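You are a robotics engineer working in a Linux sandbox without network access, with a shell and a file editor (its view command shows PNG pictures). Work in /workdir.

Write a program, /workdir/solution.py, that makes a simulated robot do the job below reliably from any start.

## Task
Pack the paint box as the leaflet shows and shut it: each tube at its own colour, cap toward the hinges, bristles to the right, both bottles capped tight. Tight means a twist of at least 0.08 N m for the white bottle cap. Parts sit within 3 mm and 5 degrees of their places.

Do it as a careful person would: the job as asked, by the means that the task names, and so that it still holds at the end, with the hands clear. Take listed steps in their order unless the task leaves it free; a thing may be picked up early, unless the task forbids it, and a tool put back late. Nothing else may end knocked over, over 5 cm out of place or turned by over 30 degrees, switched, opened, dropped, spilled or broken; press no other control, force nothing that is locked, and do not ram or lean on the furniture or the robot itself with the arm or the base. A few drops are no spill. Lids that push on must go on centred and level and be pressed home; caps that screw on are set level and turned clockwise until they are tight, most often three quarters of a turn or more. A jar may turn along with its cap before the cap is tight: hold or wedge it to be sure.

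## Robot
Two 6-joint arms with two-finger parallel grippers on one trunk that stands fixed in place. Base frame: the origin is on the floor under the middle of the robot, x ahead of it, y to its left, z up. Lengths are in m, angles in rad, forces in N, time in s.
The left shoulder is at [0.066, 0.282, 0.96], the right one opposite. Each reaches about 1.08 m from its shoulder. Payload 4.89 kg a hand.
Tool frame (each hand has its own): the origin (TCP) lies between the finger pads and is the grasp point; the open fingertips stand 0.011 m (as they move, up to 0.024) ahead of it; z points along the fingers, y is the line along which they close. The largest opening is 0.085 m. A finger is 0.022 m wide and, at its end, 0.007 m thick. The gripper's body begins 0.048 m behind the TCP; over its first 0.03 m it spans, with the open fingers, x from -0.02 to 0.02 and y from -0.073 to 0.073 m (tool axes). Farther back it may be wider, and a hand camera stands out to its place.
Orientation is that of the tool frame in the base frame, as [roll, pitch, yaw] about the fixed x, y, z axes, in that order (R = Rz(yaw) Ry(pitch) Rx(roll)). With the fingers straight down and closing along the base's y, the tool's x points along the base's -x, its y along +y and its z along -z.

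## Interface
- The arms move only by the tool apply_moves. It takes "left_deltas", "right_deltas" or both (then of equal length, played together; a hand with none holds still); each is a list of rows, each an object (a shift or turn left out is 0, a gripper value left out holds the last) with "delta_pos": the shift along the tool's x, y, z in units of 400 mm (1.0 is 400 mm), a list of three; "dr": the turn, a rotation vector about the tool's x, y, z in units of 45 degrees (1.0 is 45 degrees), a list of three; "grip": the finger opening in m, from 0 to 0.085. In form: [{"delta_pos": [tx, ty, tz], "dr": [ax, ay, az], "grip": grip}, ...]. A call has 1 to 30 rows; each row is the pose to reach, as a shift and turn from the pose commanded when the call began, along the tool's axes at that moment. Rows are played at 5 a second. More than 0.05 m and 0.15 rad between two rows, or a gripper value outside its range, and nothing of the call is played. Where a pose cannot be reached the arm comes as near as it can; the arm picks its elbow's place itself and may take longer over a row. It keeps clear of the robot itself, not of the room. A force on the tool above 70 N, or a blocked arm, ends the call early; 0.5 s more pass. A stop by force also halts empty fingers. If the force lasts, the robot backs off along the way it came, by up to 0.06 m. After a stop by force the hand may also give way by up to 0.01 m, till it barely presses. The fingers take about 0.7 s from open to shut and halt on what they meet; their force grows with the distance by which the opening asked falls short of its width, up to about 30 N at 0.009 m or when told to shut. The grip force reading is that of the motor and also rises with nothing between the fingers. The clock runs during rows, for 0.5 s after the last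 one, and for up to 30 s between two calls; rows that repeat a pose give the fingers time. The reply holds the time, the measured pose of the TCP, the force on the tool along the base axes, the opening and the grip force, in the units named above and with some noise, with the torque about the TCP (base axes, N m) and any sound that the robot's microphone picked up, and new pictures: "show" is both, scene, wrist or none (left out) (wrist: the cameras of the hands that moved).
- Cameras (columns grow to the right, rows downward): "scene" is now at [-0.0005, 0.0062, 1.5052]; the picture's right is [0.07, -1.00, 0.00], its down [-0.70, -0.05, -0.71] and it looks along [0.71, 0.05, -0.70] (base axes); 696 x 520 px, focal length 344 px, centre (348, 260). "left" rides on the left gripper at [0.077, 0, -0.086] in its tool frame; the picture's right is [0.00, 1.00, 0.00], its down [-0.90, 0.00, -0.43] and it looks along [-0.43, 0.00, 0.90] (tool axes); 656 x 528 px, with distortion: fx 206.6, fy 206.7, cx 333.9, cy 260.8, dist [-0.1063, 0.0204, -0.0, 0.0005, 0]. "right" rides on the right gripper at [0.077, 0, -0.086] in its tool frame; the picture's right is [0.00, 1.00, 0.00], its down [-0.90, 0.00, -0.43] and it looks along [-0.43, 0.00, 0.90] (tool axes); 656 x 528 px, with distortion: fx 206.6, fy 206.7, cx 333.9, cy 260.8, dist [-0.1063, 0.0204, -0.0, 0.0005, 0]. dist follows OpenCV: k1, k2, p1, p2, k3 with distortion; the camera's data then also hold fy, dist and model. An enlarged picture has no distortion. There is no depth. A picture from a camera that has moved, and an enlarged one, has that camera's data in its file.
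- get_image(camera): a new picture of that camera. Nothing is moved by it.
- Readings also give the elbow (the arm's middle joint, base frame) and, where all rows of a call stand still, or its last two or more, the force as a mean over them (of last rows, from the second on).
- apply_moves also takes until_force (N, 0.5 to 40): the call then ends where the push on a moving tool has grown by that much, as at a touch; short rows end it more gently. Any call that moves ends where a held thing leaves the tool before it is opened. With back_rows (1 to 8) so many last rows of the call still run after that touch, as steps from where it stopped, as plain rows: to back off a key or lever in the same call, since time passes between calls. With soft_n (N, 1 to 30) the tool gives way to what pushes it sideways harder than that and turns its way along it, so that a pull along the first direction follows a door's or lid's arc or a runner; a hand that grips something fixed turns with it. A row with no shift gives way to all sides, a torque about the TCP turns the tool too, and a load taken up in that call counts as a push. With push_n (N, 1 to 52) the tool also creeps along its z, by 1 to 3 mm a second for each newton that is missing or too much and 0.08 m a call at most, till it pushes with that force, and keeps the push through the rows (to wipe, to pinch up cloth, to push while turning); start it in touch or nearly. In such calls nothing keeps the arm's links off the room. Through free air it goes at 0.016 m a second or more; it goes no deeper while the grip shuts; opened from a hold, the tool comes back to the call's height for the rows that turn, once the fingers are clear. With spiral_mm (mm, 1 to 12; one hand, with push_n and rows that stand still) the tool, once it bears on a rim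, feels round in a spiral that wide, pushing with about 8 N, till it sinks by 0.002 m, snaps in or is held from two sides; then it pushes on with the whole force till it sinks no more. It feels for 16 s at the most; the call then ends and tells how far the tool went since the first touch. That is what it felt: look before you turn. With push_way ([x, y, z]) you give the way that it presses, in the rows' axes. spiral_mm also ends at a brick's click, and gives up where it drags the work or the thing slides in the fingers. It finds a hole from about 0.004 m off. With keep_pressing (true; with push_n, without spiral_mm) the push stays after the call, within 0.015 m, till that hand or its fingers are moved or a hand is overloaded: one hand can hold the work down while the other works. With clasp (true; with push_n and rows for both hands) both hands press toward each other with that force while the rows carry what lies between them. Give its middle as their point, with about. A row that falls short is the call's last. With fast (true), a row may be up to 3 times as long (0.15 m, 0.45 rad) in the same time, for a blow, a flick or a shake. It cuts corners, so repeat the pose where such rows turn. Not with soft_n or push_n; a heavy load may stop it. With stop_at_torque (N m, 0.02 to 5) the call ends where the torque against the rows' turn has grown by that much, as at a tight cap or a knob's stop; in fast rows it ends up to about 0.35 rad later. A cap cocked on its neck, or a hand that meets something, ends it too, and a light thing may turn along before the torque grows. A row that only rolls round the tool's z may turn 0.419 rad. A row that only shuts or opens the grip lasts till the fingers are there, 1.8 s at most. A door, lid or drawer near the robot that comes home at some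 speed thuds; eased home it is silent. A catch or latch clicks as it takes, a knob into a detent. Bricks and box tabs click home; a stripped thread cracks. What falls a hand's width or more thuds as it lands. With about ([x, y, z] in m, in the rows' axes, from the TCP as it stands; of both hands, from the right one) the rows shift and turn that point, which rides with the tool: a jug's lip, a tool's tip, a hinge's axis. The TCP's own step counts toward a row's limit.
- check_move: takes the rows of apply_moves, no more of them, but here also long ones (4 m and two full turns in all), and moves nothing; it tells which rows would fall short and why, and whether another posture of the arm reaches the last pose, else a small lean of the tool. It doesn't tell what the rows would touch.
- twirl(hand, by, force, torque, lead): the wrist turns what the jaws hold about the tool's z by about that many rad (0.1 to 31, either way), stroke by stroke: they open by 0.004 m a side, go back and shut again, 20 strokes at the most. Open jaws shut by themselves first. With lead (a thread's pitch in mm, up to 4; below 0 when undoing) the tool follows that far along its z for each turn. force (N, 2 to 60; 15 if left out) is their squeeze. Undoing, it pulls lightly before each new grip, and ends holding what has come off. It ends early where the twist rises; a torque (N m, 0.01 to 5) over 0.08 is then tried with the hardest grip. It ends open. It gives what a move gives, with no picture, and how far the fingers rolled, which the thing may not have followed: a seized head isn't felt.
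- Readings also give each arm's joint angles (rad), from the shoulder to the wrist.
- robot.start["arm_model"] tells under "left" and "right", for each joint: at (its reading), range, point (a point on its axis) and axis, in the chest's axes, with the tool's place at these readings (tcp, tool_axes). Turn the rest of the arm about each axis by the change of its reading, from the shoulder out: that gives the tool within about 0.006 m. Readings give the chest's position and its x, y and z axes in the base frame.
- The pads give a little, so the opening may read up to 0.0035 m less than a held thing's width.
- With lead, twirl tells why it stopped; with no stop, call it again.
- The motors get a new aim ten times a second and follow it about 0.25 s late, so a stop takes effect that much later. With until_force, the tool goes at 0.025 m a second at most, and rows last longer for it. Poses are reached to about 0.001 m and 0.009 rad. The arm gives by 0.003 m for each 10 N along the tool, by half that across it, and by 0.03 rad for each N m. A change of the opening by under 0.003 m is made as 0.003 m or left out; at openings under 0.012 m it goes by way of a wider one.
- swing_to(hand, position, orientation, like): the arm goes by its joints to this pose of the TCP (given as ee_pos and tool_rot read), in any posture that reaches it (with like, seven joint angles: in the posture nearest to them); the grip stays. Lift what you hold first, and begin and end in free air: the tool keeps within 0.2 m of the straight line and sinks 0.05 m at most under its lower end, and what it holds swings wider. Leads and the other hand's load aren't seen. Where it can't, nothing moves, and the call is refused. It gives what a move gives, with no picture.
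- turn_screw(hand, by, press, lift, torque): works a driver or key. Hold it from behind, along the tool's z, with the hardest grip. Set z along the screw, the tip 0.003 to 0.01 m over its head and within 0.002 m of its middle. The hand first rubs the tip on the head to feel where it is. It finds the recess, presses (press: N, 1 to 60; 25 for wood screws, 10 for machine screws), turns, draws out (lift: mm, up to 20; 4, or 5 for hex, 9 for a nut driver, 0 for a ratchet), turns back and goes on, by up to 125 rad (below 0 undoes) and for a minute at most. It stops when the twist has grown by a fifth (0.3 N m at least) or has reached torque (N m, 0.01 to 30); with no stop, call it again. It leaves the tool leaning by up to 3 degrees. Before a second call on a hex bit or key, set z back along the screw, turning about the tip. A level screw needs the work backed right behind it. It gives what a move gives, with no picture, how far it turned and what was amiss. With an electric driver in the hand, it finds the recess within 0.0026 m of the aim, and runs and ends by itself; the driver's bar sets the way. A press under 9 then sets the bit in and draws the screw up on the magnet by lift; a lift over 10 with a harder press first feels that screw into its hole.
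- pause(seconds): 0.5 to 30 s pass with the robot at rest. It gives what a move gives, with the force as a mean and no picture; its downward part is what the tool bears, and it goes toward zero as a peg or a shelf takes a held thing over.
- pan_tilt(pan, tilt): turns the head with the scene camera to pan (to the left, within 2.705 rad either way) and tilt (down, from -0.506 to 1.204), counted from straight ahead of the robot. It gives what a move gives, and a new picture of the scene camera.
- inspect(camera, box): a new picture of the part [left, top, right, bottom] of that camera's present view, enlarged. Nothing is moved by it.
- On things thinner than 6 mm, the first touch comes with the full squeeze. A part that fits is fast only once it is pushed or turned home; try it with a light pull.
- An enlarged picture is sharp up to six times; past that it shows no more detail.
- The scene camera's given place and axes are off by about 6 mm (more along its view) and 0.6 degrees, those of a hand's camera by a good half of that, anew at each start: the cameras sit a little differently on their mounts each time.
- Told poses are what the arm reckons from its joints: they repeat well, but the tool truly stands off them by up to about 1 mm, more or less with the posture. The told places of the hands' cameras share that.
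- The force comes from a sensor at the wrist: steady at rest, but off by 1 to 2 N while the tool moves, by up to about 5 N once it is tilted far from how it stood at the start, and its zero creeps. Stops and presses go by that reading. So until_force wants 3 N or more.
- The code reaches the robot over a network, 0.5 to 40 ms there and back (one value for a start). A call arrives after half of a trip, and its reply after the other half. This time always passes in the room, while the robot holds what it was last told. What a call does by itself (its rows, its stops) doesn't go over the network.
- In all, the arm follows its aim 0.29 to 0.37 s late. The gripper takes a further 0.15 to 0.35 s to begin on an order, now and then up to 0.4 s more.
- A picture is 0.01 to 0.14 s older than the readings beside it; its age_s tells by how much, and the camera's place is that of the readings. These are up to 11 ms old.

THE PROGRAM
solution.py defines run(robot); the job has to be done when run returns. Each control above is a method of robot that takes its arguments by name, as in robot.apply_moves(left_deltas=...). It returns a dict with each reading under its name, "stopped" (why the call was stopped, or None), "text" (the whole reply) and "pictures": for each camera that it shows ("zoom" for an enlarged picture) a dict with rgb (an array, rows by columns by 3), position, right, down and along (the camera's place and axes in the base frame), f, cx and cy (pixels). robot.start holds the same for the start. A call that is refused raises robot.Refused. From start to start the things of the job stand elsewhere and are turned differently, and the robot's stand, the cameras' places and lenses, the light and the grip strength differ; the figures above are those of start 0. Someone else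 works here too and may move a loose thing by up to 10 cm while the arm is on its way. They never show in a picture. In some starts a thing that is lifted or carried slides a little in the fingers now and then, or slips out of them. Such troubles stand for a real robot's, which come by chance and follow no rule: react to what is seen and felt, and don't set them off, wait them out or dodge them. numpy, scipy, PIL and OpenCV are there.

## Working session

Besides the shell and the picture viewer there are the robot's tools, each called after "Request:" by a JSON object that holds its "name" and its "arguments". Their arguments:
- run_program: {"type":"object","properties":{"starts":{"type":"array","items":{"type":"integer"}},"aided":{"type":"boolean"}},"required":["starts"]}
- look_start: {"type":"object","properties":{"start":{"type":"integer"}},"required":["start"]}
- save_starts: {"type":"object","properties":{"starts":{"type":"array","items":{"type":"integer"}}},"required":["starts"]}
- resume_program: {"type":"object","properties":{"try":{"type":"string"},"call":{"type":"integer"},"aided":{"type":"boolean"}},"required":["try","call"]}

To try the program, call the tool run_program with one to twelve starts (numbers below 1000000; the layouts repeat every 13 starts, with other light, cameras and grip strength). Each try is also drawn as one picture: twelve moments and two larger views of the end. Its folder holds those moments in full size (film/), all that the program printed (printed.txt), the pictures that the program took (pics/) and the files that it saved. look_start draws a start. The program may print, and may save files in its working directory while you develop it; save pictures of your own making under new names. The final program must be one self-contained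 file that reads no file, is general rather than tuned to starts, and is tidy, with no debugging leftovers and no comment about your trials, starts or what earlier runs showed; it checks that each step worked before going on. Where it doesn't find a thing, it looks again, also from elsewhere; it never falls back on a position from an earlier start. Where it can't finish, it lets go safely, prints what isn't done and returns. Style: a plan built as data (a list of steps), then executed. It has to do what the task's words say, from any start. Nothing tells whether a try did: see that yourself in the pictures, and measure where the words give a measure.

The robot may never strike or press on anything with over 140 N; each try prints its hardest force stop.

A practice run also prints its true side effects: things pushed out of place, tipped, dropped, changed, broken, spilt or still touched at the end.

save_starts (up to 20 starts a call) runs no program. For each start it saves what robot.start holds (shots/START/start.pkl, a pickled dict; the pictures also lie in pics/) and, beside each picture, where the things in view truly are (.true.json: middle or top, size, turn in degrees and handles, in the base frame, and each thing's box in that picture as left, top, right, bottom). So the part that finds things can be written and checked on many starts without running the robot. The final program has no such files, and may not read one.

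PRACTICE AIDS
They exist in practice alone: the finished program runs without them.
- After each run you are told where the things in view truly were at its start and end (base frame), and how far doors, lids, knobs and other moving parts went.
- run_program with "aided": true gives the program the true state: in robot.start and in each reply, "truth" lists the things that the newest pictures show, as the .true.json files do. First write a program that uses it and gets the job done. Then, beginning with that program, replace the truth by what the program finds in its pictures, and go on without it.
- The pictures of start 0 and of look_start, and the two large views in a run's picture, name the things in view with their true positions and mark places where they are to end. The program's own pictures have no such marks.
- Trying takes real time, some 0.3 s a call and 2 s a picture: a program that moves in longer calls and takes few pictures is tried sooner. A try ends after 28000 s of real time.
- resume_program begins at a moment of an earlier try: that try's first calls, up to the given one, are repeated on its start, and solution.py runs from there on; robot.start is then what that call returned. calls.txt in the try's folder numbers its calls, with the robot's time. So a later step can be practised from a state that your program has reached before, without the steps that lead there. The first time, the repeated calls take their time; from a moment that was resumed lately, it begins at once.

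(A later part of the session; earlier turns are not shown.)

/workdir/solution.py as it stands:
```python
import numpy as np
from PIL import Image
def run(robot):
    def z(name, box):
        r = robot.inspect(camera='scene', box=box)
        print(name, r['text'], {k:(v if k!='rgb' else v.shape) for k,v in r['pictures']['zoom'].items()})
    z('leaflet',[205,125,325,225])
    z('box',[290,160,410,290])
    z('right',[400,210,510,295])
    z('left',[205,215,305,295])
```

Request:
{"name": "run_program", "arguments": {"starts": [1]}}

```text
start 1: the program ran to its end; ended at 0 s after 4 calls; force stops 0; side effects: none; picture: runs/003_start1/film.png
truly, at the start (base frame, m): walnut paint box middle [0.822, 0.012, 0.771], turned -91.0 degrees; small white paint tube middle [0.891, 0.347, 0.758], turned -86.0 degrees; small yellow paint tube middle [0.75, 0.29, 0.758], turned -86.0 degrees; small ochre paint tube middle [0.888, 0.225, 0.758], turned -91.0 degrees; small orange paint tube middle [0.753, 0.412, 0.758], turned -96.0 degrees; small crimson paint tube middle [0.89, 0.286, 0.758], turned -96.0 degrees; small violet paint tube middle [0.748, 0.229, 0.758], turned -96.0 degrees; small blue paint tube middle [0.751, 0.351, 0.758], turned -91.0 degrees; small umber paint tube middle [0.909, 0.46, 0.746], turned 105.0 degrees; tube keeper bar middle [0.663, 0.101, 0.759], turned -93.0 degrees; box divider middle [0.893, -0.385, 0.767], turned -91.0 degrees; box dipper middle [0.936, -0.472, 0.755], turned 53.0 degrees; square medium bottle middle [0.902, -0.219, 0.777], turned -121.0 degrees; square medium bottle middle [0.91, -0.324, 0.777], turned -166.0 degrees; short black brush middle [0.685, -0.29, 0.768], turned -91.0 degrees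; short black brush middle [0.725, -0.291, 0.768], turned -91.0 degrees
truly, at the end (base frame, m): walnut paint box middle [0.822, 0.012, 0.771], turned -91.0 degrees; small white paint tube middle [0.891, 0.347, 0.758], turned -86.0 degrees; small yellow paint tube middle [0.75, 0.29, 0.758], turned -86.0 degrees; small ochre paint tube middle [0.888, 0.225, 0.758], turned -91.0 degrees; small orange paint tube middle [0.753, 0.412, 0.758], turned -96.0 degrees; small crimson paint tube middle [0.89, 0.286, 0.758], turned -96.0 degrees; small violet paint tube middle [0.748, 0.229, 0.758], turned -96.0 degrees; small blue paint tube middle [0.751, 0.351, 0.758], turned -91.0 degrees; small umber paint tube middle [0.909, 0.46, 0.746], turned 105.0 degrees; tube keeper bar middle [0.663, 0.101, 0.759], turned -93.0 degrees; box divider middle [0.893, -0.385, 0.767], turned -91.0 degrees; box dipper middle [0.936, -0.472, 0.755], turned 53.0 degrees; square medium bottle middle [0.902, -0.219, 0.777], turned -121.0 degrees; square medium bottle middle [0.91, -0.324, 0.777], turned -166.0 degrees; short black brush middle [0.685, -0.29, 0.768], turned -91.0 degrees; short black brush middle [0.725, -0.291, 0.768], turned -91.0 degrees
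leaflet 5.20 times; it has an f, cx and cy of its own {'position': array([8.0000e-04, 2.3000e-03, 1.5073e+00]), 'right': array([ 0.0266, -0.9996,  0.    ]), 'down': array([-0.6869, -0.0182, -0.7265]), 'along': array([ 0.7263,  0.0193, -0.6871]), 'f': 1683.6, 'cx': 779.6, 'cy': 702.0, 'age_s': 0.04, 'rgb': (520, 696, 3)}
box 4.00 times; it has an f, cx and cy of its own {'position': array([8.0000e-04, 2.4000e-03, 1.5073e+00]), 'right': array([ 0.0267, -0.9996,  0.    ]), 'down': array([-0.6869, -0.0183, -0.7265]), 'along': array([ 0.7263,  0.0194, -0.6871]), 'f': 1295.1, 'cx': 340.0, 'cy': 400.0, 'age_s': 0.033, 'rgb': (520, 696, 3)}
right 6.12 times; it has an f, cx and cy of its own {'position': array([8.0000e-04, 2.4000e-03, 1.5073e+00]), 'right': array([ 0.0267, -0.9996,  0.    ]), 'down': array([-0.6869, -0.0184, -0.7265]), 'along': array([ 0.7263,  0.0194, -0.6871]), 'f': 1980.7, 'cx': -306.6, 'cy': 305.9, 'age_s': 0.04, 'rgb': (520, 696, 3)}
left 6.50 times; it has an f, cx and cy of its own {'position': array([8.0000e-04, 2.4000e-03, 1.5073e+00]), 'right': array([ 2.670e-02, -9.996e-01,  1.000e-04]), 'down': array([-0.6869, -0.0184, -0.7265]), 'along': array([ 0.7263,  0.0194, -0.6871]), 'f': 2104.5, 'cx': 952.5, 'cy': 292.5, 'age_s': 0.024, 'rgb': (520, 696, 3)}
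```

```bash
cd /workdir; ls -R runs/003_start1; cat runs/003_start1/calls.txt
```

```text
runs/003_start1:
calls.txt
film
film.png
pics
printed.txt
solution.py

runs/003_start1/film:
00_0s.png
01_0s.png
02_0s.png
03_0s.png
04_0s.png
05_0s.png
06_0s.png
07_0s.png
08_0s.png
09_0s.png
10_0s.png
11_0s.png

runs/003_start1/pics:
000_left.json
000_left.png
000_right.json
000_right.png
000_scene.json
000_scene.png
001_zoom.json
001_zoom.png
002_zoom.json
002_zoom.png
003_zoom.json
003_zoom.png
004_zoom.json
004_zoom.png
1 0.1 s inspect
2 0.1 s inspect
3 0.1 s inspect
4 0.2 s inspect
```

View /workdir/runs/003_start1/film.png

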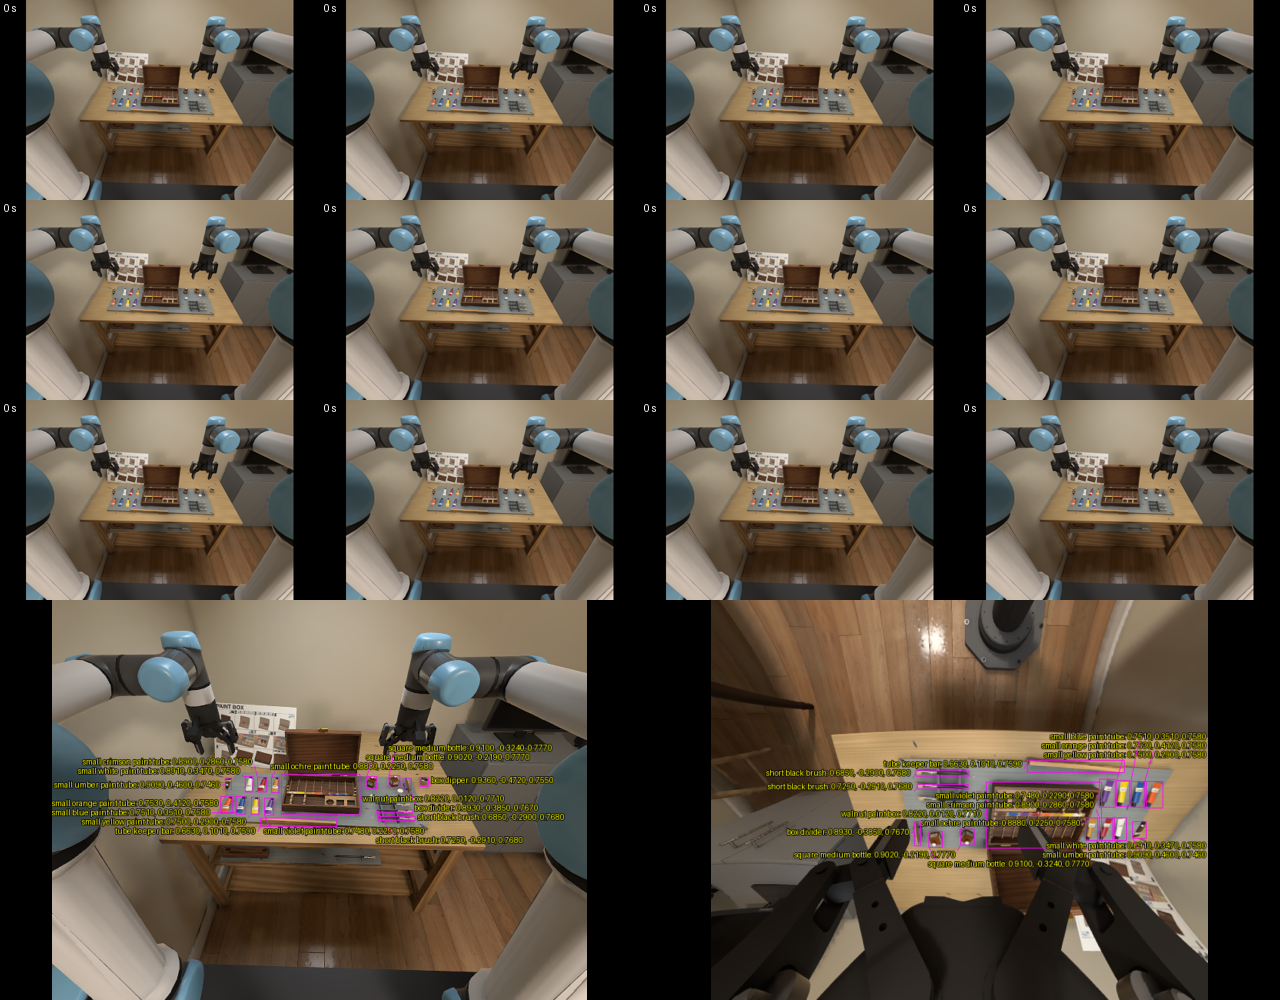

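View /workdir/runs/003_start1/pics/001_zoom.png

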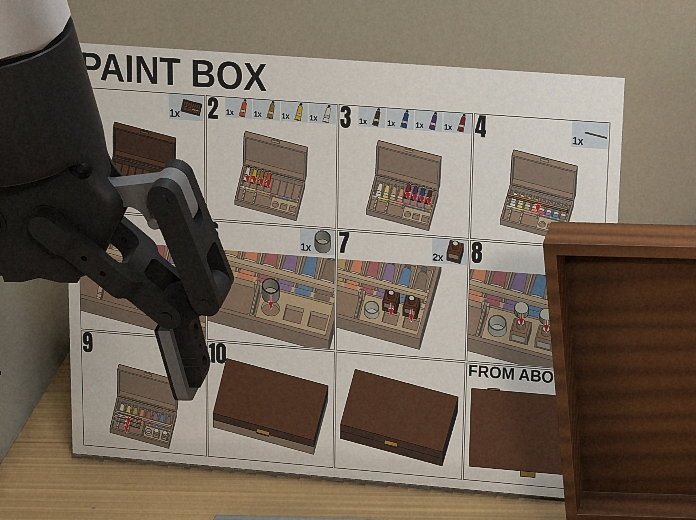

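View /workdir/runs/003_start1/pics/002_zoom.png

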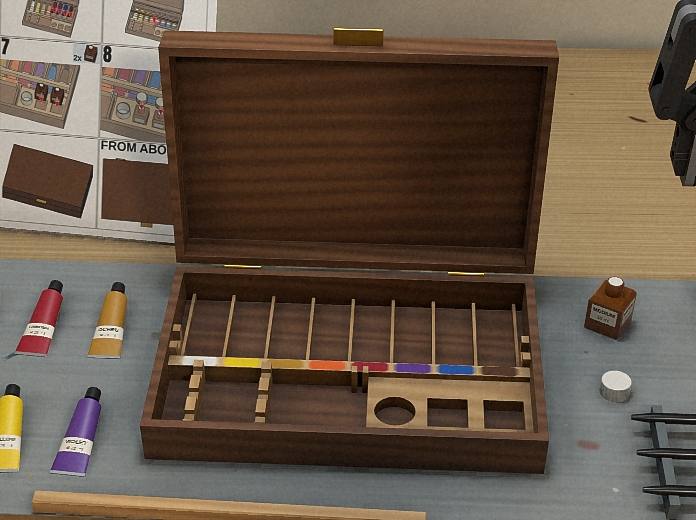

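View /workdir/runs/003_start1/pics/003_zoom.png

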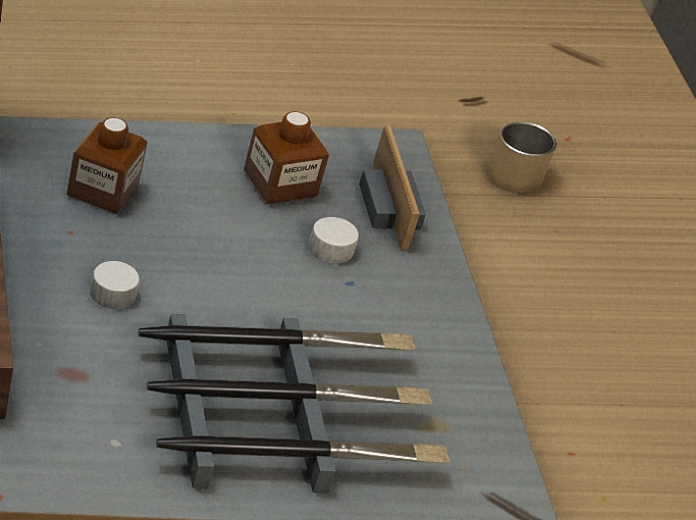

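View /workdir/runs/003_start1/pics/004_zoom.png

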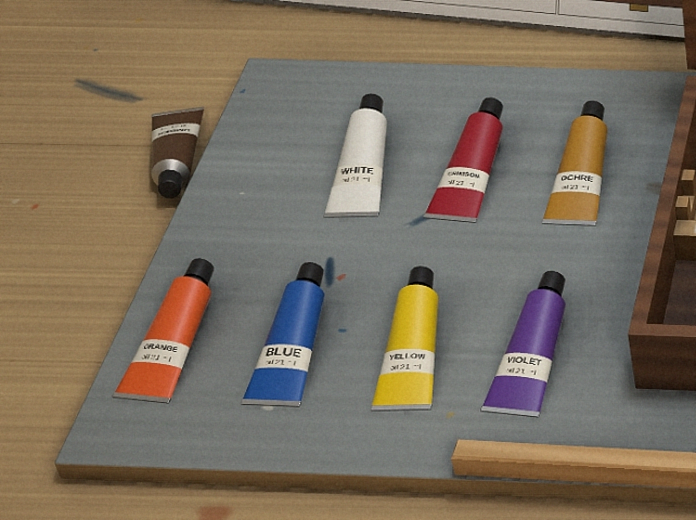

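```bash
cd /workdir; mkdir -p tmp; python3 - <<'E'
import pickle, cv2, numpy as np
ims=[]
for s in range(13):
    d=pickle.load(open(f'shots/{s}/start.pkl','rb'))
    im=d['scene']['rgb'] if 'scene' in d else d['pictures']['scene']['rgb']
    c=cv2.resize(im[100:340,160:580],None,fx=2,fy=2,interpolation=cv2.INTER_CUBIC).copy()
    cv2.putText(c,str(s),(5,25),0,1,(255,255,0),2)
    ims.append(c)
    print(s,list(d.keys())[-6:], d['left_ee_pos'], d['right_ee_pos'], d['chest position'] if 'chest position' in d else '')
ims.append(ims[0]*0)
for k,(a,b) in enumerate([(0,6),(6,14)]):
    rows=[np.hstack(ims[i:i+2]) for i in range(a,b,2)]
    cv2.imwrite(f'tmp/all{k}.png',np.vstack(rows)[...,::-1])
E
```

```text
0 ['right_elbow', 'chest position', 'chest axes', 'head pan, tilt', 'pictures', 'arm_model'] [0.5581, 0.3081, 1.0706] [0.5538, -0.0883, 1.0005] [-0.0003, -0.0001, 0.96]
1 ['right_elbow', 'chest position', 'chest axes', 'head pan, tilt', 'pictures', 'arm_model'] [0.6438, 0.3265, 1.0959] [0.6362, -0.2293, 1.0965] [0.0001, -0.0, 0.9597]
2 ['right_elbow', 'chest position', 'chest axes', 'head pan, tilt', 'pictures', 'arm_model'] [0.6258, 0.2531, 1.0493] [0.6469, -0.177, 1.0538] [-0.0, -0.0001, 0.9599]
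3 ['right_elbow', 'chest position', 'chest axes', 'head pan, tilt', 'pictures', 'arm_model'] [0.5218, 0.3218, 1.0475] [0.5336, -0.1718, 1.0247] [-0.0001, -0.0, 0.96]
4 ['right_elbow', 'chest position', 'chest axes', 'head pan, tilt', 'pictures', 'arm_model'] [0.2685, 0.57, 1.0061] [0.547, -0.1224, 1.0556] [-0.0, -0.0002, 0.9601]
5 ['right_elbow', 'chest position', 'chest axes', 'head pan, tilt', 'pictures', 'arm_model'] [0.6149, 0.2773, 1.0145] [0.5304, -0.1804, 1.0792] [-0.0002, 0.0, 0.96]
6 ['right_elbow', 'chest position', 'chest axes', 'head pan, tilt', 'pictures', 'arm_model'] [0.5797, 0.1907, 1.0449] [0.5394, -0.2554, 1.0924] [-0.0001, 0.0001, 0.96]
7 ['right_elbow', 'chest position', 'chest axes', 'head pan, tilt', 'pictures', 'arm_model'] [0.659, 0.4445, 1.0376] [0.5835, -0.1891, 1.0316] [-0.0001, 0.0, 0.96]
8 ['right_elbow', 'chest position', 'chest axes', 'head pan, tilt', 'pictures', 'arm_model'] [0.6111, 0.4352, 1.055] [0.6778, -0.193, 1.003] [-0.0001, -0.0002, 0.9599]
9 ['right_elbow', 'chest position', 'chest axes', 'head pan, tilt', 'pictures', 'arm_model'] [0.6426, 0.3187, 1.0025] [0.7027, -0.2641, 1.027] [0.0, 0.0001, 0.96]
10 ['right_elbow', 'chest position', 'chest axes', 'head pan, tilt', 'pictures', 'arm_model'] [0.6399, 0.2029, 1.0304] [0.5486, -0.2734, 1.0488] [0.0001, 0.0001, 0.96]
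11 ['right_elbow', 'chest position', 'chest axes', 'head pan, tilt', 'pictures', 'arm_model'] [0.5562, 0.2842, 1.0865] [0.6029, -0.2057, 1.0757] [0.0001, -0.0, 0.96]
12 ['right_elbow', 'chest position', 'chest axes', 'head pan, tilt', 'pictures', 'arm_model'] [0.5677, 0.3094, 1.0524] [0.6232, -0.2282, 1.051] [-0.0001, 0.0, 0.96]
```

View /workdir/tmp/all0.png

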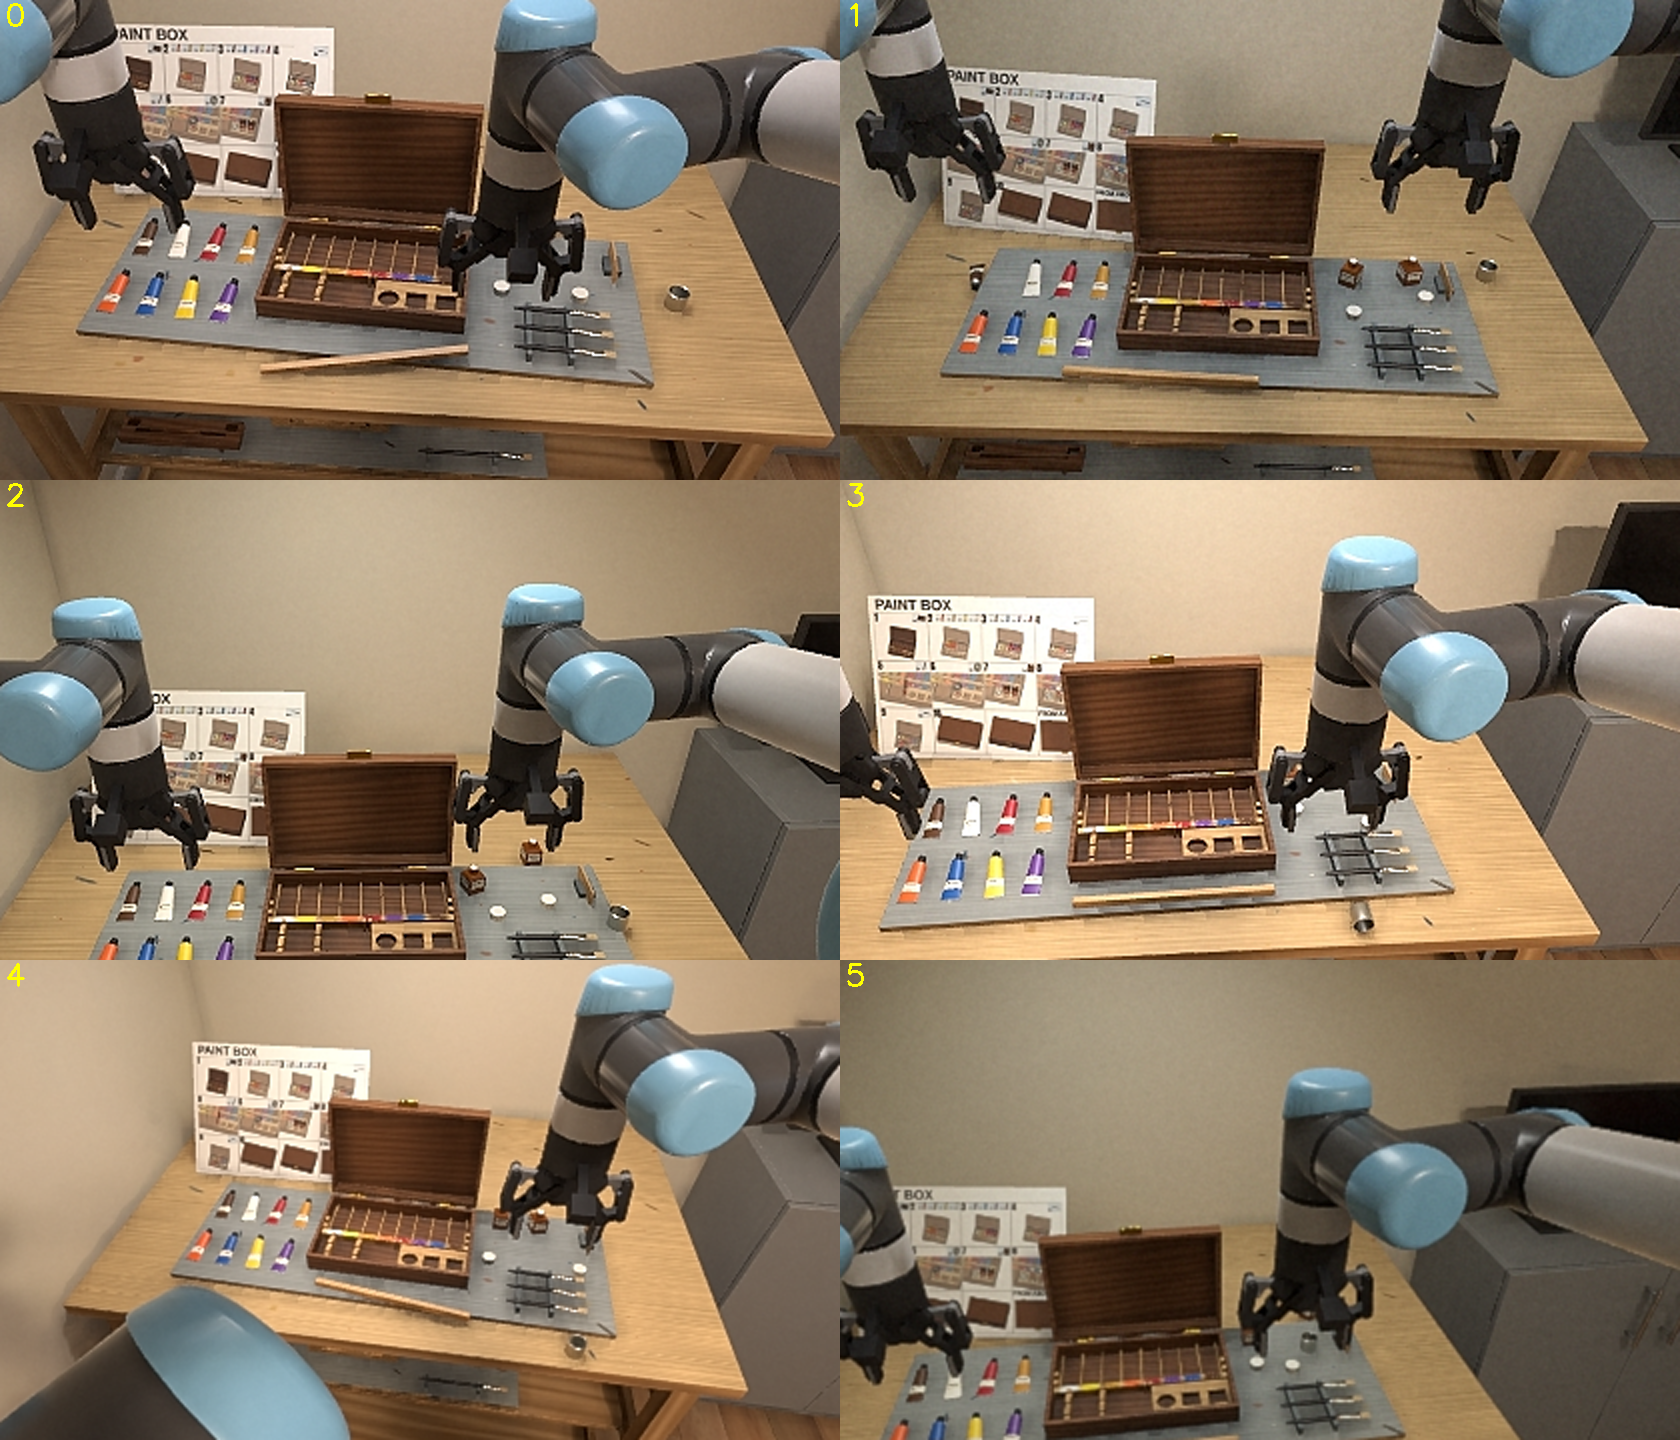

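View /workdir/tmp/all1.png

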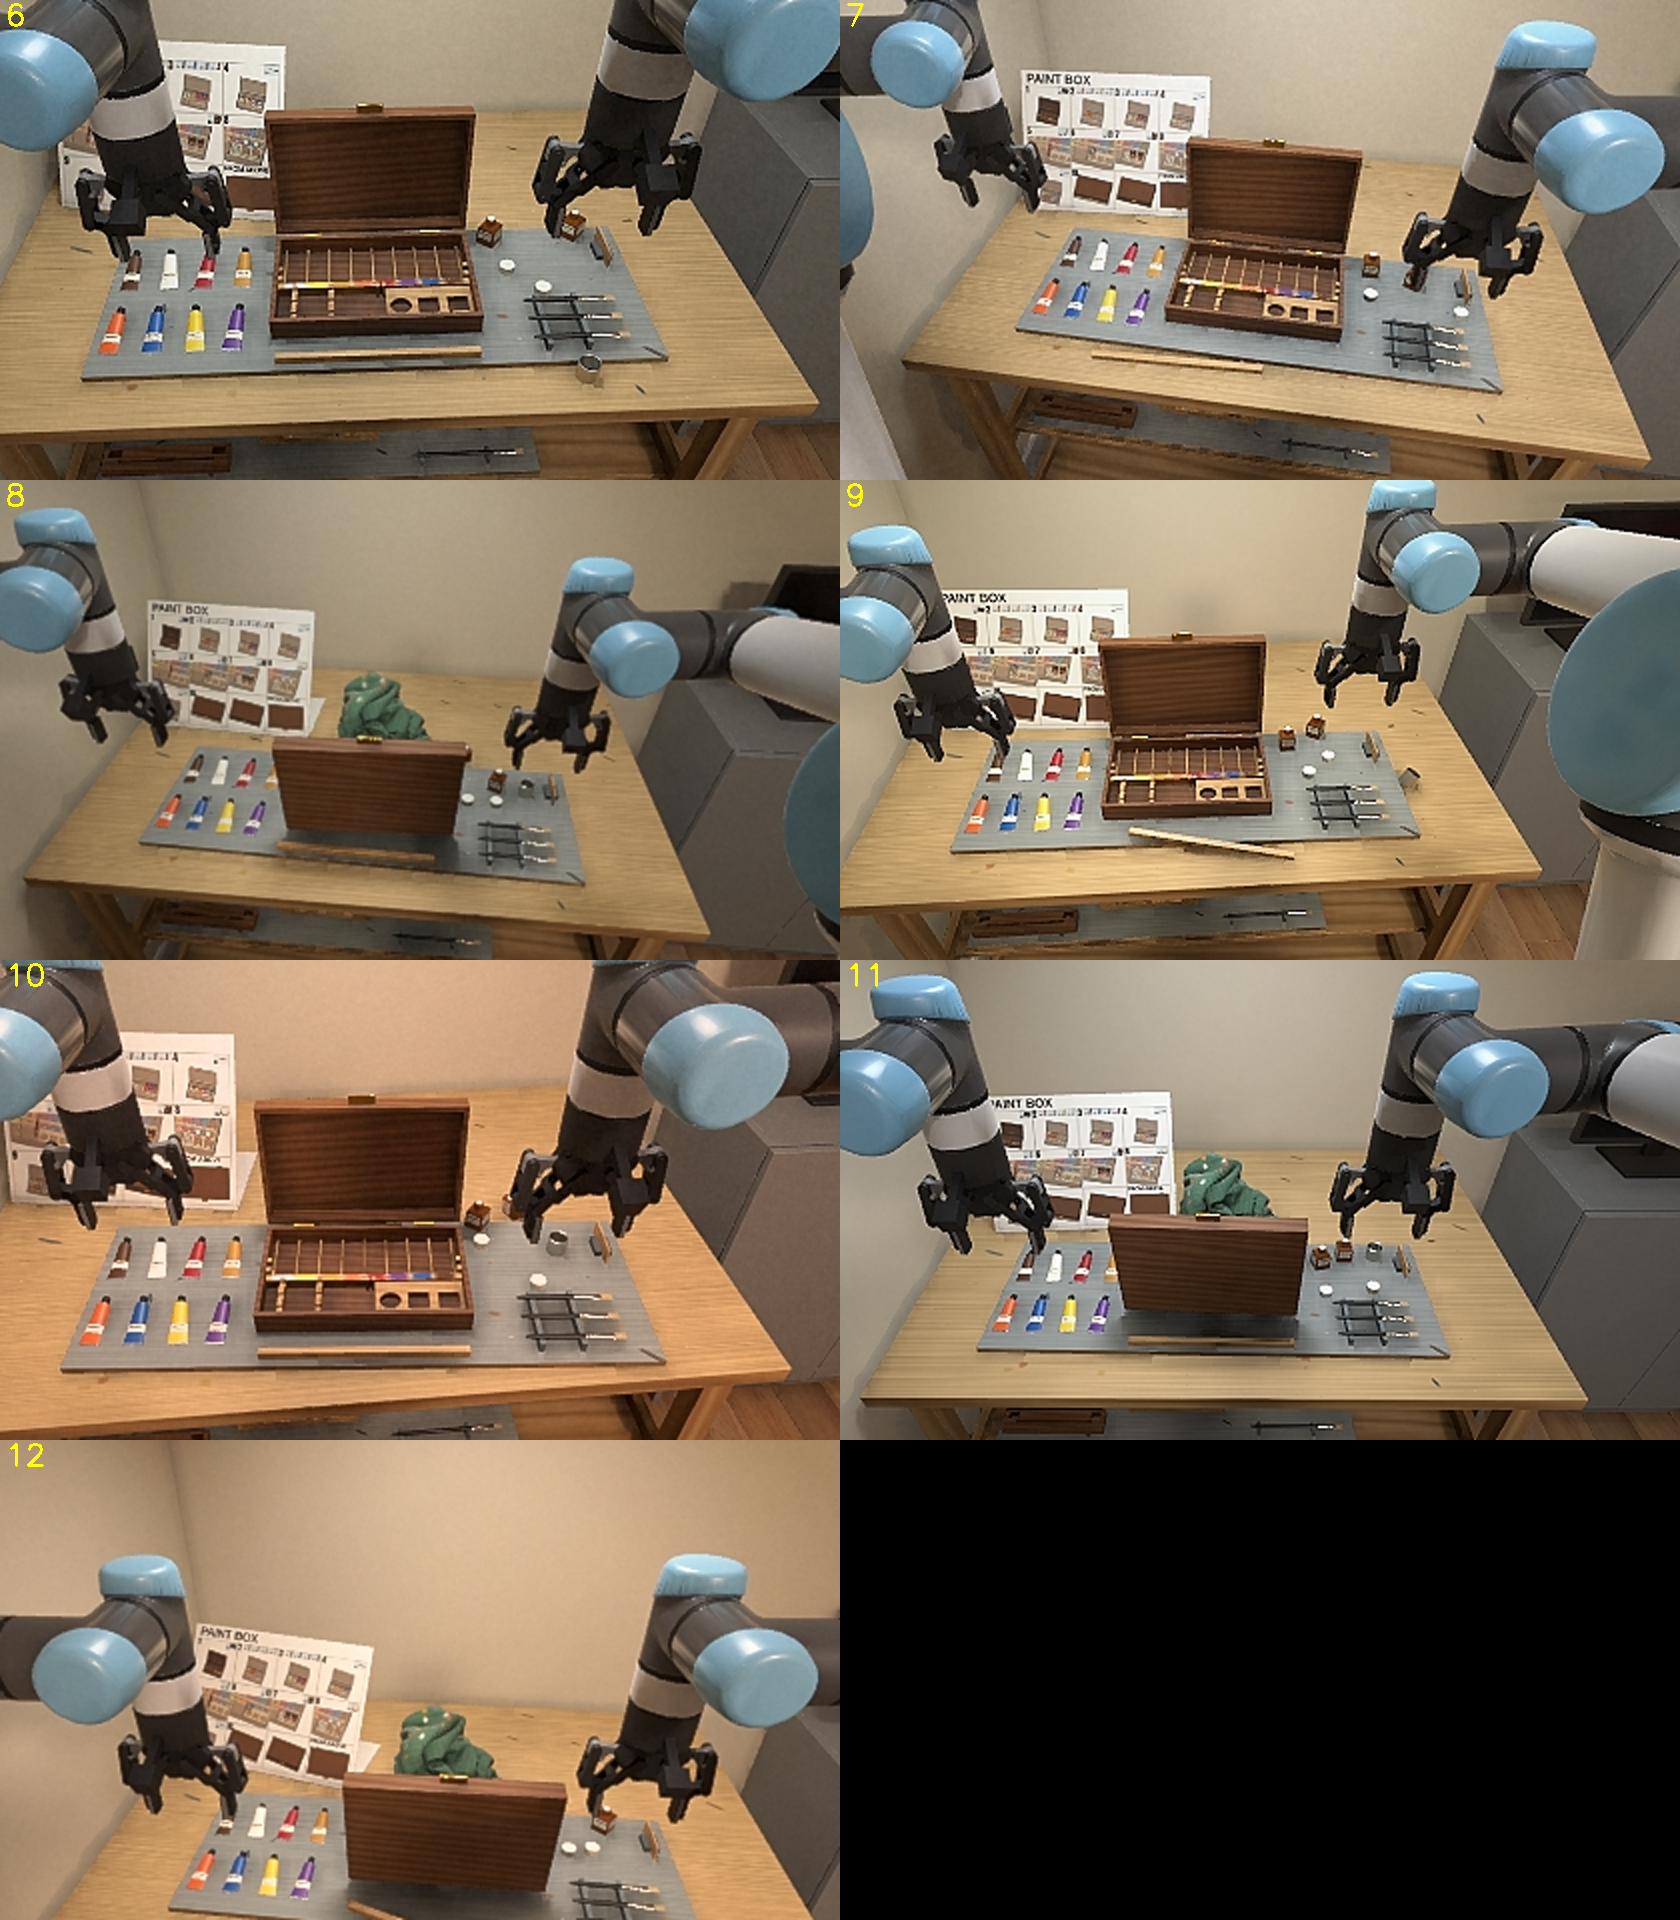

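```bash
cd /workdir; mkdir -p dev; cat > dev/xlib.py <<'E'
import numpy as np, cv2, pickle, time
from scipy.spatial.transform import Rotation as Rot
def pose(p, R):
    T=np.eye(4); T[:3,:3]=R; T[:3,3]=p; return T
def rz(a): return Rot.from_euler('z',a,degrees=True).as_matrix()
def ry(a): return Rot.from_euler('y',a,degrees=True).as_matrix()
def rx(a): return Rot.from_euler('x',a,degrees=True).as_matrix()
DOWN=np.diag([-1.,1,-1])
class X:
    def __init__(s,robot):
        s.r=robot; s.last=robot.start; s.log=[]
    def T(s,h):
        return pose(s.last[h+'_ee_pos'],Rot.from_euler('xyz',s.last[h+'_tool_rot']).as_matrix())
    def rows(s,h,Ts,step=0.04,ang=0.13,grip=None,hold=0):
        T0=s.T(h); out=[]; A=T0
        for B in Ts:
            rv=Rot.from_matrix(A[:3,:3].T@B[:3,:3]).as_rotvec()
            n=max(1,int(np.ceil(max(np.linalg.norm(B[:3,3]-A[:3,3])/step,np.linalg.norm(rv)/ang))))
            for i in range(1,n+1):
                out.append(pose(A[:3,3]+(B[:3,3]-A[:3,3])*i/n,A[:3,:3]@Rot.from_rotvec(rv*i/n).as_matrix()))
            A=B
        return out+[out[-1]]*hold
    def enc(s,T0,Ts,grip=None):
        o=[]
        for T in Ts:
            D=np.linalg.inv(T0)@T
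            r={'delta_pos':(D[:3,3]/0.4).tolist(),'dr':(Rot.from_matrix(D[:3,:3]).as_rotvec()/(np.pi/4)).tolist()}
            if grip is not None: r['grip']=grip
            o.append(r)
        return o
    def go(s,h,*Ts,step=0.04,ang=0.13,grip=None,hold=0,quiet=False,**kw):
        P=s.rows(h,Ts,step,ang,hold=hold)
        for i in range(0,len(P),28):
            s.last=s.r.apply_moves(**{h+'_deltas':s.enc(s.T(h),P[i:i+28],grip)},**kw)
            if s.last['stopped']: print('STOP',s.last['stopped']); break
        if not quiet: s.say(h,P[-1])
        return s.last
    def say(s,h,T=None):
        l=s.last; e=''
        if T is not None:
            M=s.T(h); e='err %s %.2f'%(np.round((M[:3,3]-T[:3,3])*1000,1),np.degrees(Rot.from_matrix(M[:3,:3].T@T[:3,:3]).magnitude()))
        print(h[0],l['time'],l[h+'_ee_pos'],e,'F',l[h+'_force'],'w',l[h+'_gripper_width'],l[h+'_gripper_force'],l.get('sound',''))
    def grip(s,h,w,n=1):
        s.last=s.r.apply_moves(**{h+'_deltas':[{'grip':w}]*n}); s.say(h)
    def shot(s,h,name,box=None):
        r=s.r.get_image(camera=h) if box is None else s.r.inspect(camera=h,box=box)
        p=r['pictures'][h if box is None else 'zoom']
        d=dict(p); d['T']=s.T(h) if h!='scene' else None; d['truth']=r.get('truth')
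        pickle.dump(d,open(name+'.pkl','wb')); cv2.imwrite(name+'.png',p['rgb'][...,::-1]); return r
E
cat > dev/e1.py <<'E'
def run(robot):
    x=X(robot)
    print(robot.start.get('truth'))
    x.go('right',pose([0.62,-0.35,1.05],DOWN))
    x.go('left',pose([0.80,0.33,0.98],ry(-40)@DOWN))
    print(x.last['text'])
    r=x.shot('left','leaf'); print(r.keys(), r['text'])
    r=x.shot('left','leafz',[200,100,460,310]); print(r.keys(), r['text'])
    x.go('left',pose([0.70,0.2,1.0],DOWN))
    x.go('left',pose([0.80,0.04,0.90],DOWN))
    x.shot('left','box')
    x.shot('left','boxz',[130,100,530,420])
    x.go('left',pose([0.82,0.04,0.90],rz(90)@DOWN))
    x.shot('left','box90')
    x.go('left',pose([0.6,0.35,1.05],DOWN))
    x.shot('scene','sc',[150,100,450,330])
E
cat dev/xlib.py dev/e1.py > solution.py
```

```text
(no output)
```

Request:
{"name": "run_program", "arguments": {"starts": [2], "aided": true}}

```text
start 2: the program ran to its end; ended at 16 s after 12 calls; force stops 0; side effects: none; picture: runs/004_start2/film.png
truly, at the start (base frame, m): walnut paint box middle [0.825, 0.01, 0.771], turned -90.0 degrees; small white paint tube middle [0.886, 0.347, 0.758], turned -85.0 degrees; small yellow paint tube middle [0.746, 0.286, 0.758], turned -85.0 degrees; small ochre paint tube middle [0.886, 0.225, 0.758], turned -90.0 degrees; small orange paint tube middle [0.746, 0.408, 0.758], turned -95.0 degrees; small crimson paint tube middle [0.886, 0.286, 0.758], turned -95.0 degrees; small violet paint tube middle [0.746, 0.225, 0.758], turned -95.0 degrees; small blue paint tube middle [0.746, 0.347, 0.758], turned -90.0 degrees; small umber paint tube middle [0.886, 0.408, 0.758], turned -90.0 degrees; tube keeper bar middle [0.677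, 0.01, 0.759], turned -90.0 degrees; box divider middle [0.905, -0.385, 0.767], turned -90.0 degrees; box dipper middle [0.817, -0.415, 0.767], turned 92.0 degrees; square medium bottle middle [0.914, -0.187, 0.777], turned -156.0 degrees; square medium bottle middle [1.005, -0.312, 0.765], turned 5.0 degrees; short black brush middle [0.695, -0.295, 0.768], turned -90.0 degrees; short black brush middle [0.735, -0.295, 0.768], turned -90.0 degrees
truly, at the end (base frame, m): walnut paint box middle [0.825, 0.01, 0.771], turned -90.0 degrees; small white paint tube middle [0.886, 0.347, 0.758], turned -85.0 degrees; small yellow paint tube middle [0.746, 0.286, 0.758], turned -85.0 degrees; small ochre paint tube middle [0.886, 0.225, 0.758], turned -90.0 degrees; small orange paint tube middle [0.746, 0.408, 0.758], turned -95.0 degrees; small crimson paint tube middle [0.886, 0.286, 0.758], turned -95.0 degrees; small violet paint tube middle [0.746, 0.225, 0.758], turned -95.0 degrees; small blue paint tube middle [0.746, 0.347, 0.758], turned -90.0 degrees; small umber paint tube middle [0.886, 0.408, 0.758], turned -90.0 degrees; tube keeper bar middle [0.677, 0.01, 0.759], turned -90.0 degrees; box divider middle [0.905, -0.385, 0.767], turned -90.0 degrees; box dipper middle [0.817, -0.415, 0.767], turned 92.0 degrees; square medium bottle middle [0.914, -0.187, 0.777], turned -156.0 degrees; square medium bottle middle [1.005, -0.312, 0.765], turned 5.0 degrees; short black brush middle [0.695, -0.295, 0.768], turned -90.0 degrees; short black brush middle [0.735, -0.295, 0.768], turned -90.0 degrees
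_top_z': [0.752, 0.766]}, {'name': 'box divider', 'centre': [0.905, -0.385, 0.767], 'size': [0.004, 0.079, 0.03], 'yaw': -90.0, 'tilt': 0, 'foot_top_z': [0.752, 0.782]}, {'name': 'box dipper', 'centre': [0.817, -0.415, 0.767], 'size': [0.032, 0.032, 0.03], 'yaw': 92.0, 'tilt': 0, 'foot_top_z': [0.752, 0.782]}, {'name': 'square medium bottle', 'centre': [0.914, -0.187, 0.777], 'size': [0.032, 0.032, 0.05], 'yaw': -156.0, 'tilt': 0, 'foot_top_z': [0.752, 0.802]}, {'name': 'square medium bottle', 'centre': [1.005, -0.312, 0.765], 'size': [0.032, 0.032, 0.05], 'yaw': 5.0, 'tilt': 0, 'foot_top_z': [0.74, 0.79]}, {'name': 'short black brush', 'centre': [0.695, -0.295, 0.768], 'size': [0.145, 0.011, 0.009], 'yaw': -90.0, 'tilt': 0, 'foot_top_z': [0.764, 0.773]}, {'name': 'short black brush', 'centre': [0.735, -0.295, 0.768], 'size': [0.145, 0.011, 0.009], 'yaw': -90.0, 'tilt': 0, 'foot_top_z': [0.764, 0.773]}]
r 1.7 [0.62, -0.3496, 1.0505] err [0.  0.4 0.5] 0.24 F [0.0, 0.7, 0.3] w 0.0852 0.1 
l 3.5 [0.7993, 0.3301, 0.9805] err [-0.7  0.1  0.5] 0.19 F [-1.4, -2.3, 1.3] w 0.0852 0.1 
time: 3.5
left_ee_pos: [0.7993, 0.3301, 0.9805]
left_tool_rot: [-3.138, 0.697, -3.138]
left_force: [-1.4, -2.3, 1.3]
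left_wrist_torque: [0.27, 0.01, 0.21]
left_gripper_width: 0.0852
left_gripper_force: 0.1
left_joint angles: [-0.077, 0.459, 0.0, 1.766, 2.92, 1.522, -0.056]
left_elbow: [0.248, 0.4269, 1.341]
right_ee_pos: [0.6201, -0.3493, 1.0504]
right_tool_rot: [-3.141, 0.0, 3.14]
right_force: [0.2, 0.1, 0.5]
right_wrist_torque: [-0.03, 0.01, -0.01]
right_gripper_width: 0.0852
right_gripper_force: 0.0
right_joint angles: [-0.113, 0.157, 0.0, 1.639, 1.798, 1.571, -0.113]
right_elbow: [0.1268, -0.421, 1.38]
left joints allow a turn about the tool's z of: [2.967, -2.967]
chest position: [-0.0001, -0.0001, 0.9599]
chest axes: [[1.0, 0.0, 0.0001], [0.0, 1.0, 0.0001], [-0.0001, -0.0001, 1.0]]
head pan, tilt: [-0.014, 0.569]
dict_keys(['stopped', 'text', 'taken', 'truth', 'pictures']) taken
dict_keys(['stopped', 'text', '2.27 times; it has an f, cx and cy of its own', 'truth', 'pictures']) 2.27 times; it has an f, cx and cy of its own
l 5.4 [0.7001, 0.1998, 0.9992] err [ 0.1 -0.2 -0.8] 0.25 F [0.3, 0.4, 0.0] w 0.0852 0.0 
l 8.1 [0.7999, 0.0414, 0.9001] err [-0.1  1.4  0.1] 0.20 F [-0.3, 0.3, -0.1] w 0.0852 0.0 
l 12.2 [0.8202, 0.0384, 0.8995] err [ 0.2 -1.6 -0.5] 0.32 F [-0.6, 0.1, 0.2] w 0.0852 0.1 
l 15.7 [0.5985, 0.3501, 1.0484] err [-1.5  0.1 -1.6] 0.60 F [0.0, -0.2, 0.1] w 0.0852 0.0
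```

```bash
cd /workdir; ls runs/ runs/004*
```

```text
runs/:
002_start1
003_start1
004_start2

runs/004_start2:
box.pkl
box.png
box90.pkl
box90.png
boxz.pkl
boxz.png
calls.txt
film
film.png
leaf.pkl
leaf.png
leafz.pkl
leafz.png
pics
printed.txt
sc.pkl
sc.png
solution.py
```

View /workdir/runs/004_start2/leafz.png

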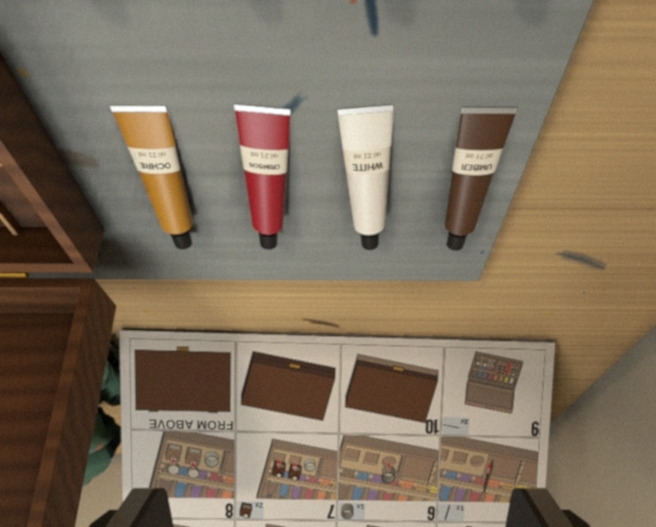

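View /workdir/runs/004_start2/box.png

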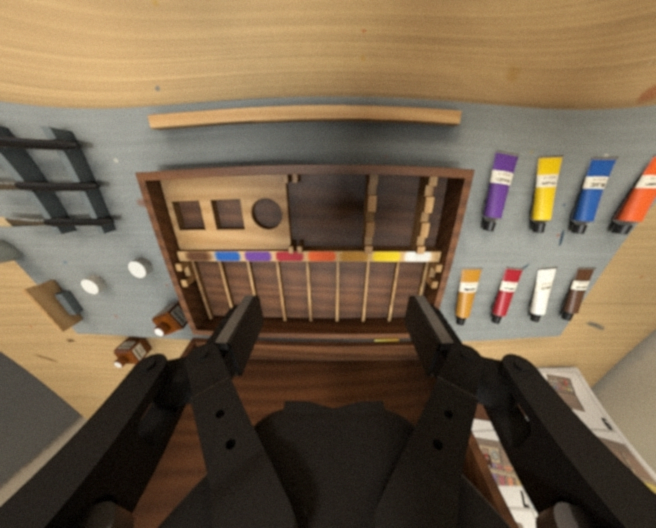

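View /workdir/runs/004_start2/box90.png

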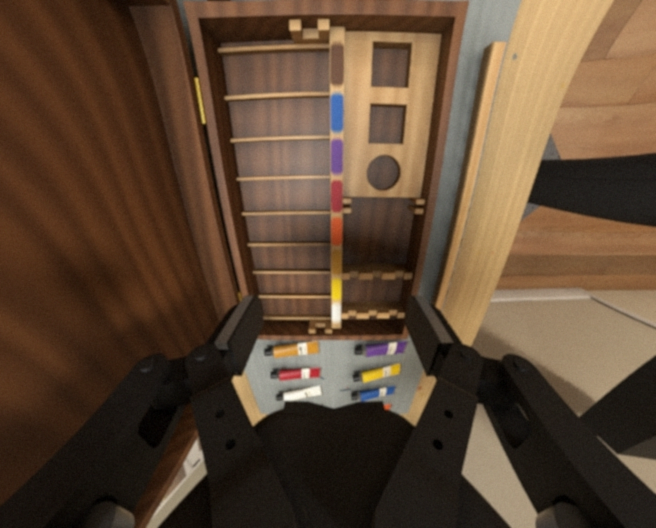

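```bash
cd /workdir; cat >> dev/xlib.py <<'E'
def campose(pos, target, yaw=0):
    "tool pose whose camera sits at pos, looks at target; camera on the robot's side for yaw 0"
    al=np.array(target,float)-pos; al/=np.linalg.norm(al)
    r=rz(yaw)@np.array([0,1.,0]); r-=al*(r@al); r/=np.linalg.norm(r); d=np.cross(al,r)
    Rc=np.stack([r,d,al],1)
    C=np.stack([[0,1,0],[-0.9026,0,-0.4305],[-0.4305,0,0.9026]],1)
    R=Rc@C.T; u,_,v=np.linalg.svd(R); R=u@v
    return pose(np.array(pos)-R@np.array([0.077,0,-0.086]),R)
E
cat > dev/e1.py <<'E'
def run(robot):
    x=X(robot)
    x.go('right',pose([0.62,-0.35,1.05],DOWN))
    x.go('left',campose([0.78,0.35,1.02],[1.1,0.35,0.93]))
    x.shot('left','leaf')
    x.shot('left','leafz',[200,170,460,380])
    x.go('left',campose([0.85,0.35,1.0],[1.1,0.35,1.0]))
    x.shot('left','leaf2')
    for i,b in enumerate([[150,60,350,220],[320,60,520,220],[150,160,350,320],[320,160,520,320]]): x.shot('left','leafq%d'%i,b)
    x.go('left',pose([0.70,0.2,1.0],DOWN))
    k=0
    for p,t,yaw in [([0.72,0.10,0.93],[0.80,0.10,0.77],0),([0.72,-0.06,0.93],[0.80,-0.06,0.77],0),([0.79,0.01,1.02],[0.825,0.01,0.77],0),
                    ([0.80,0.0,0.93],[0.80,0.10,0.77],90),([0.78,0.06,0.93],[0.80,-0.06,0.77],-90),([0.66,0.2,0.88],[0.82,0.0,0.79],-45)]:
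        x.go('left',campose(np.array(p),t,yaw),hold=2)
        x.shot('left','b%d'%k)
        x.shot('left','b%dz'%k,[334-82,261-66,334+82,261+66])
        x.shot('left','b%dy'%k,[334-164,261-180,334+164,261+84])
        k+=1
    x.go('left',pose([0.6,0.35,1.05],DOWN))
    k=0
    for p,t,yaw in [([0.65,-0.3,0.93],[0.735,-0.3,0.77],0),([0.80,-0.3,0.93],[0.88,-0.3,0.77],0),([0.85,-0.25,0.90],[0.88,-0.38,0.77],-90),([0.72,-0.4,0.90],[0.735,-0.3,0.77],90),([0.78,-0.2,0.86],[0.9,-0.19,0.78],0)]:
        x.go('right',campose(np.array(p),t,yaw),hold=2)
        x.shot('right','r%d'%k)
        x.shot('right','r%dz'%k,[334-82,261-66,334+82,261+66])
        x.shot('right','r%dy'%k,[334-164,261-180,334+164,261+84])
        k+=1
E
cat dev/xlib.py dev/e1.py > solution.py
```

```text
(no output)
```

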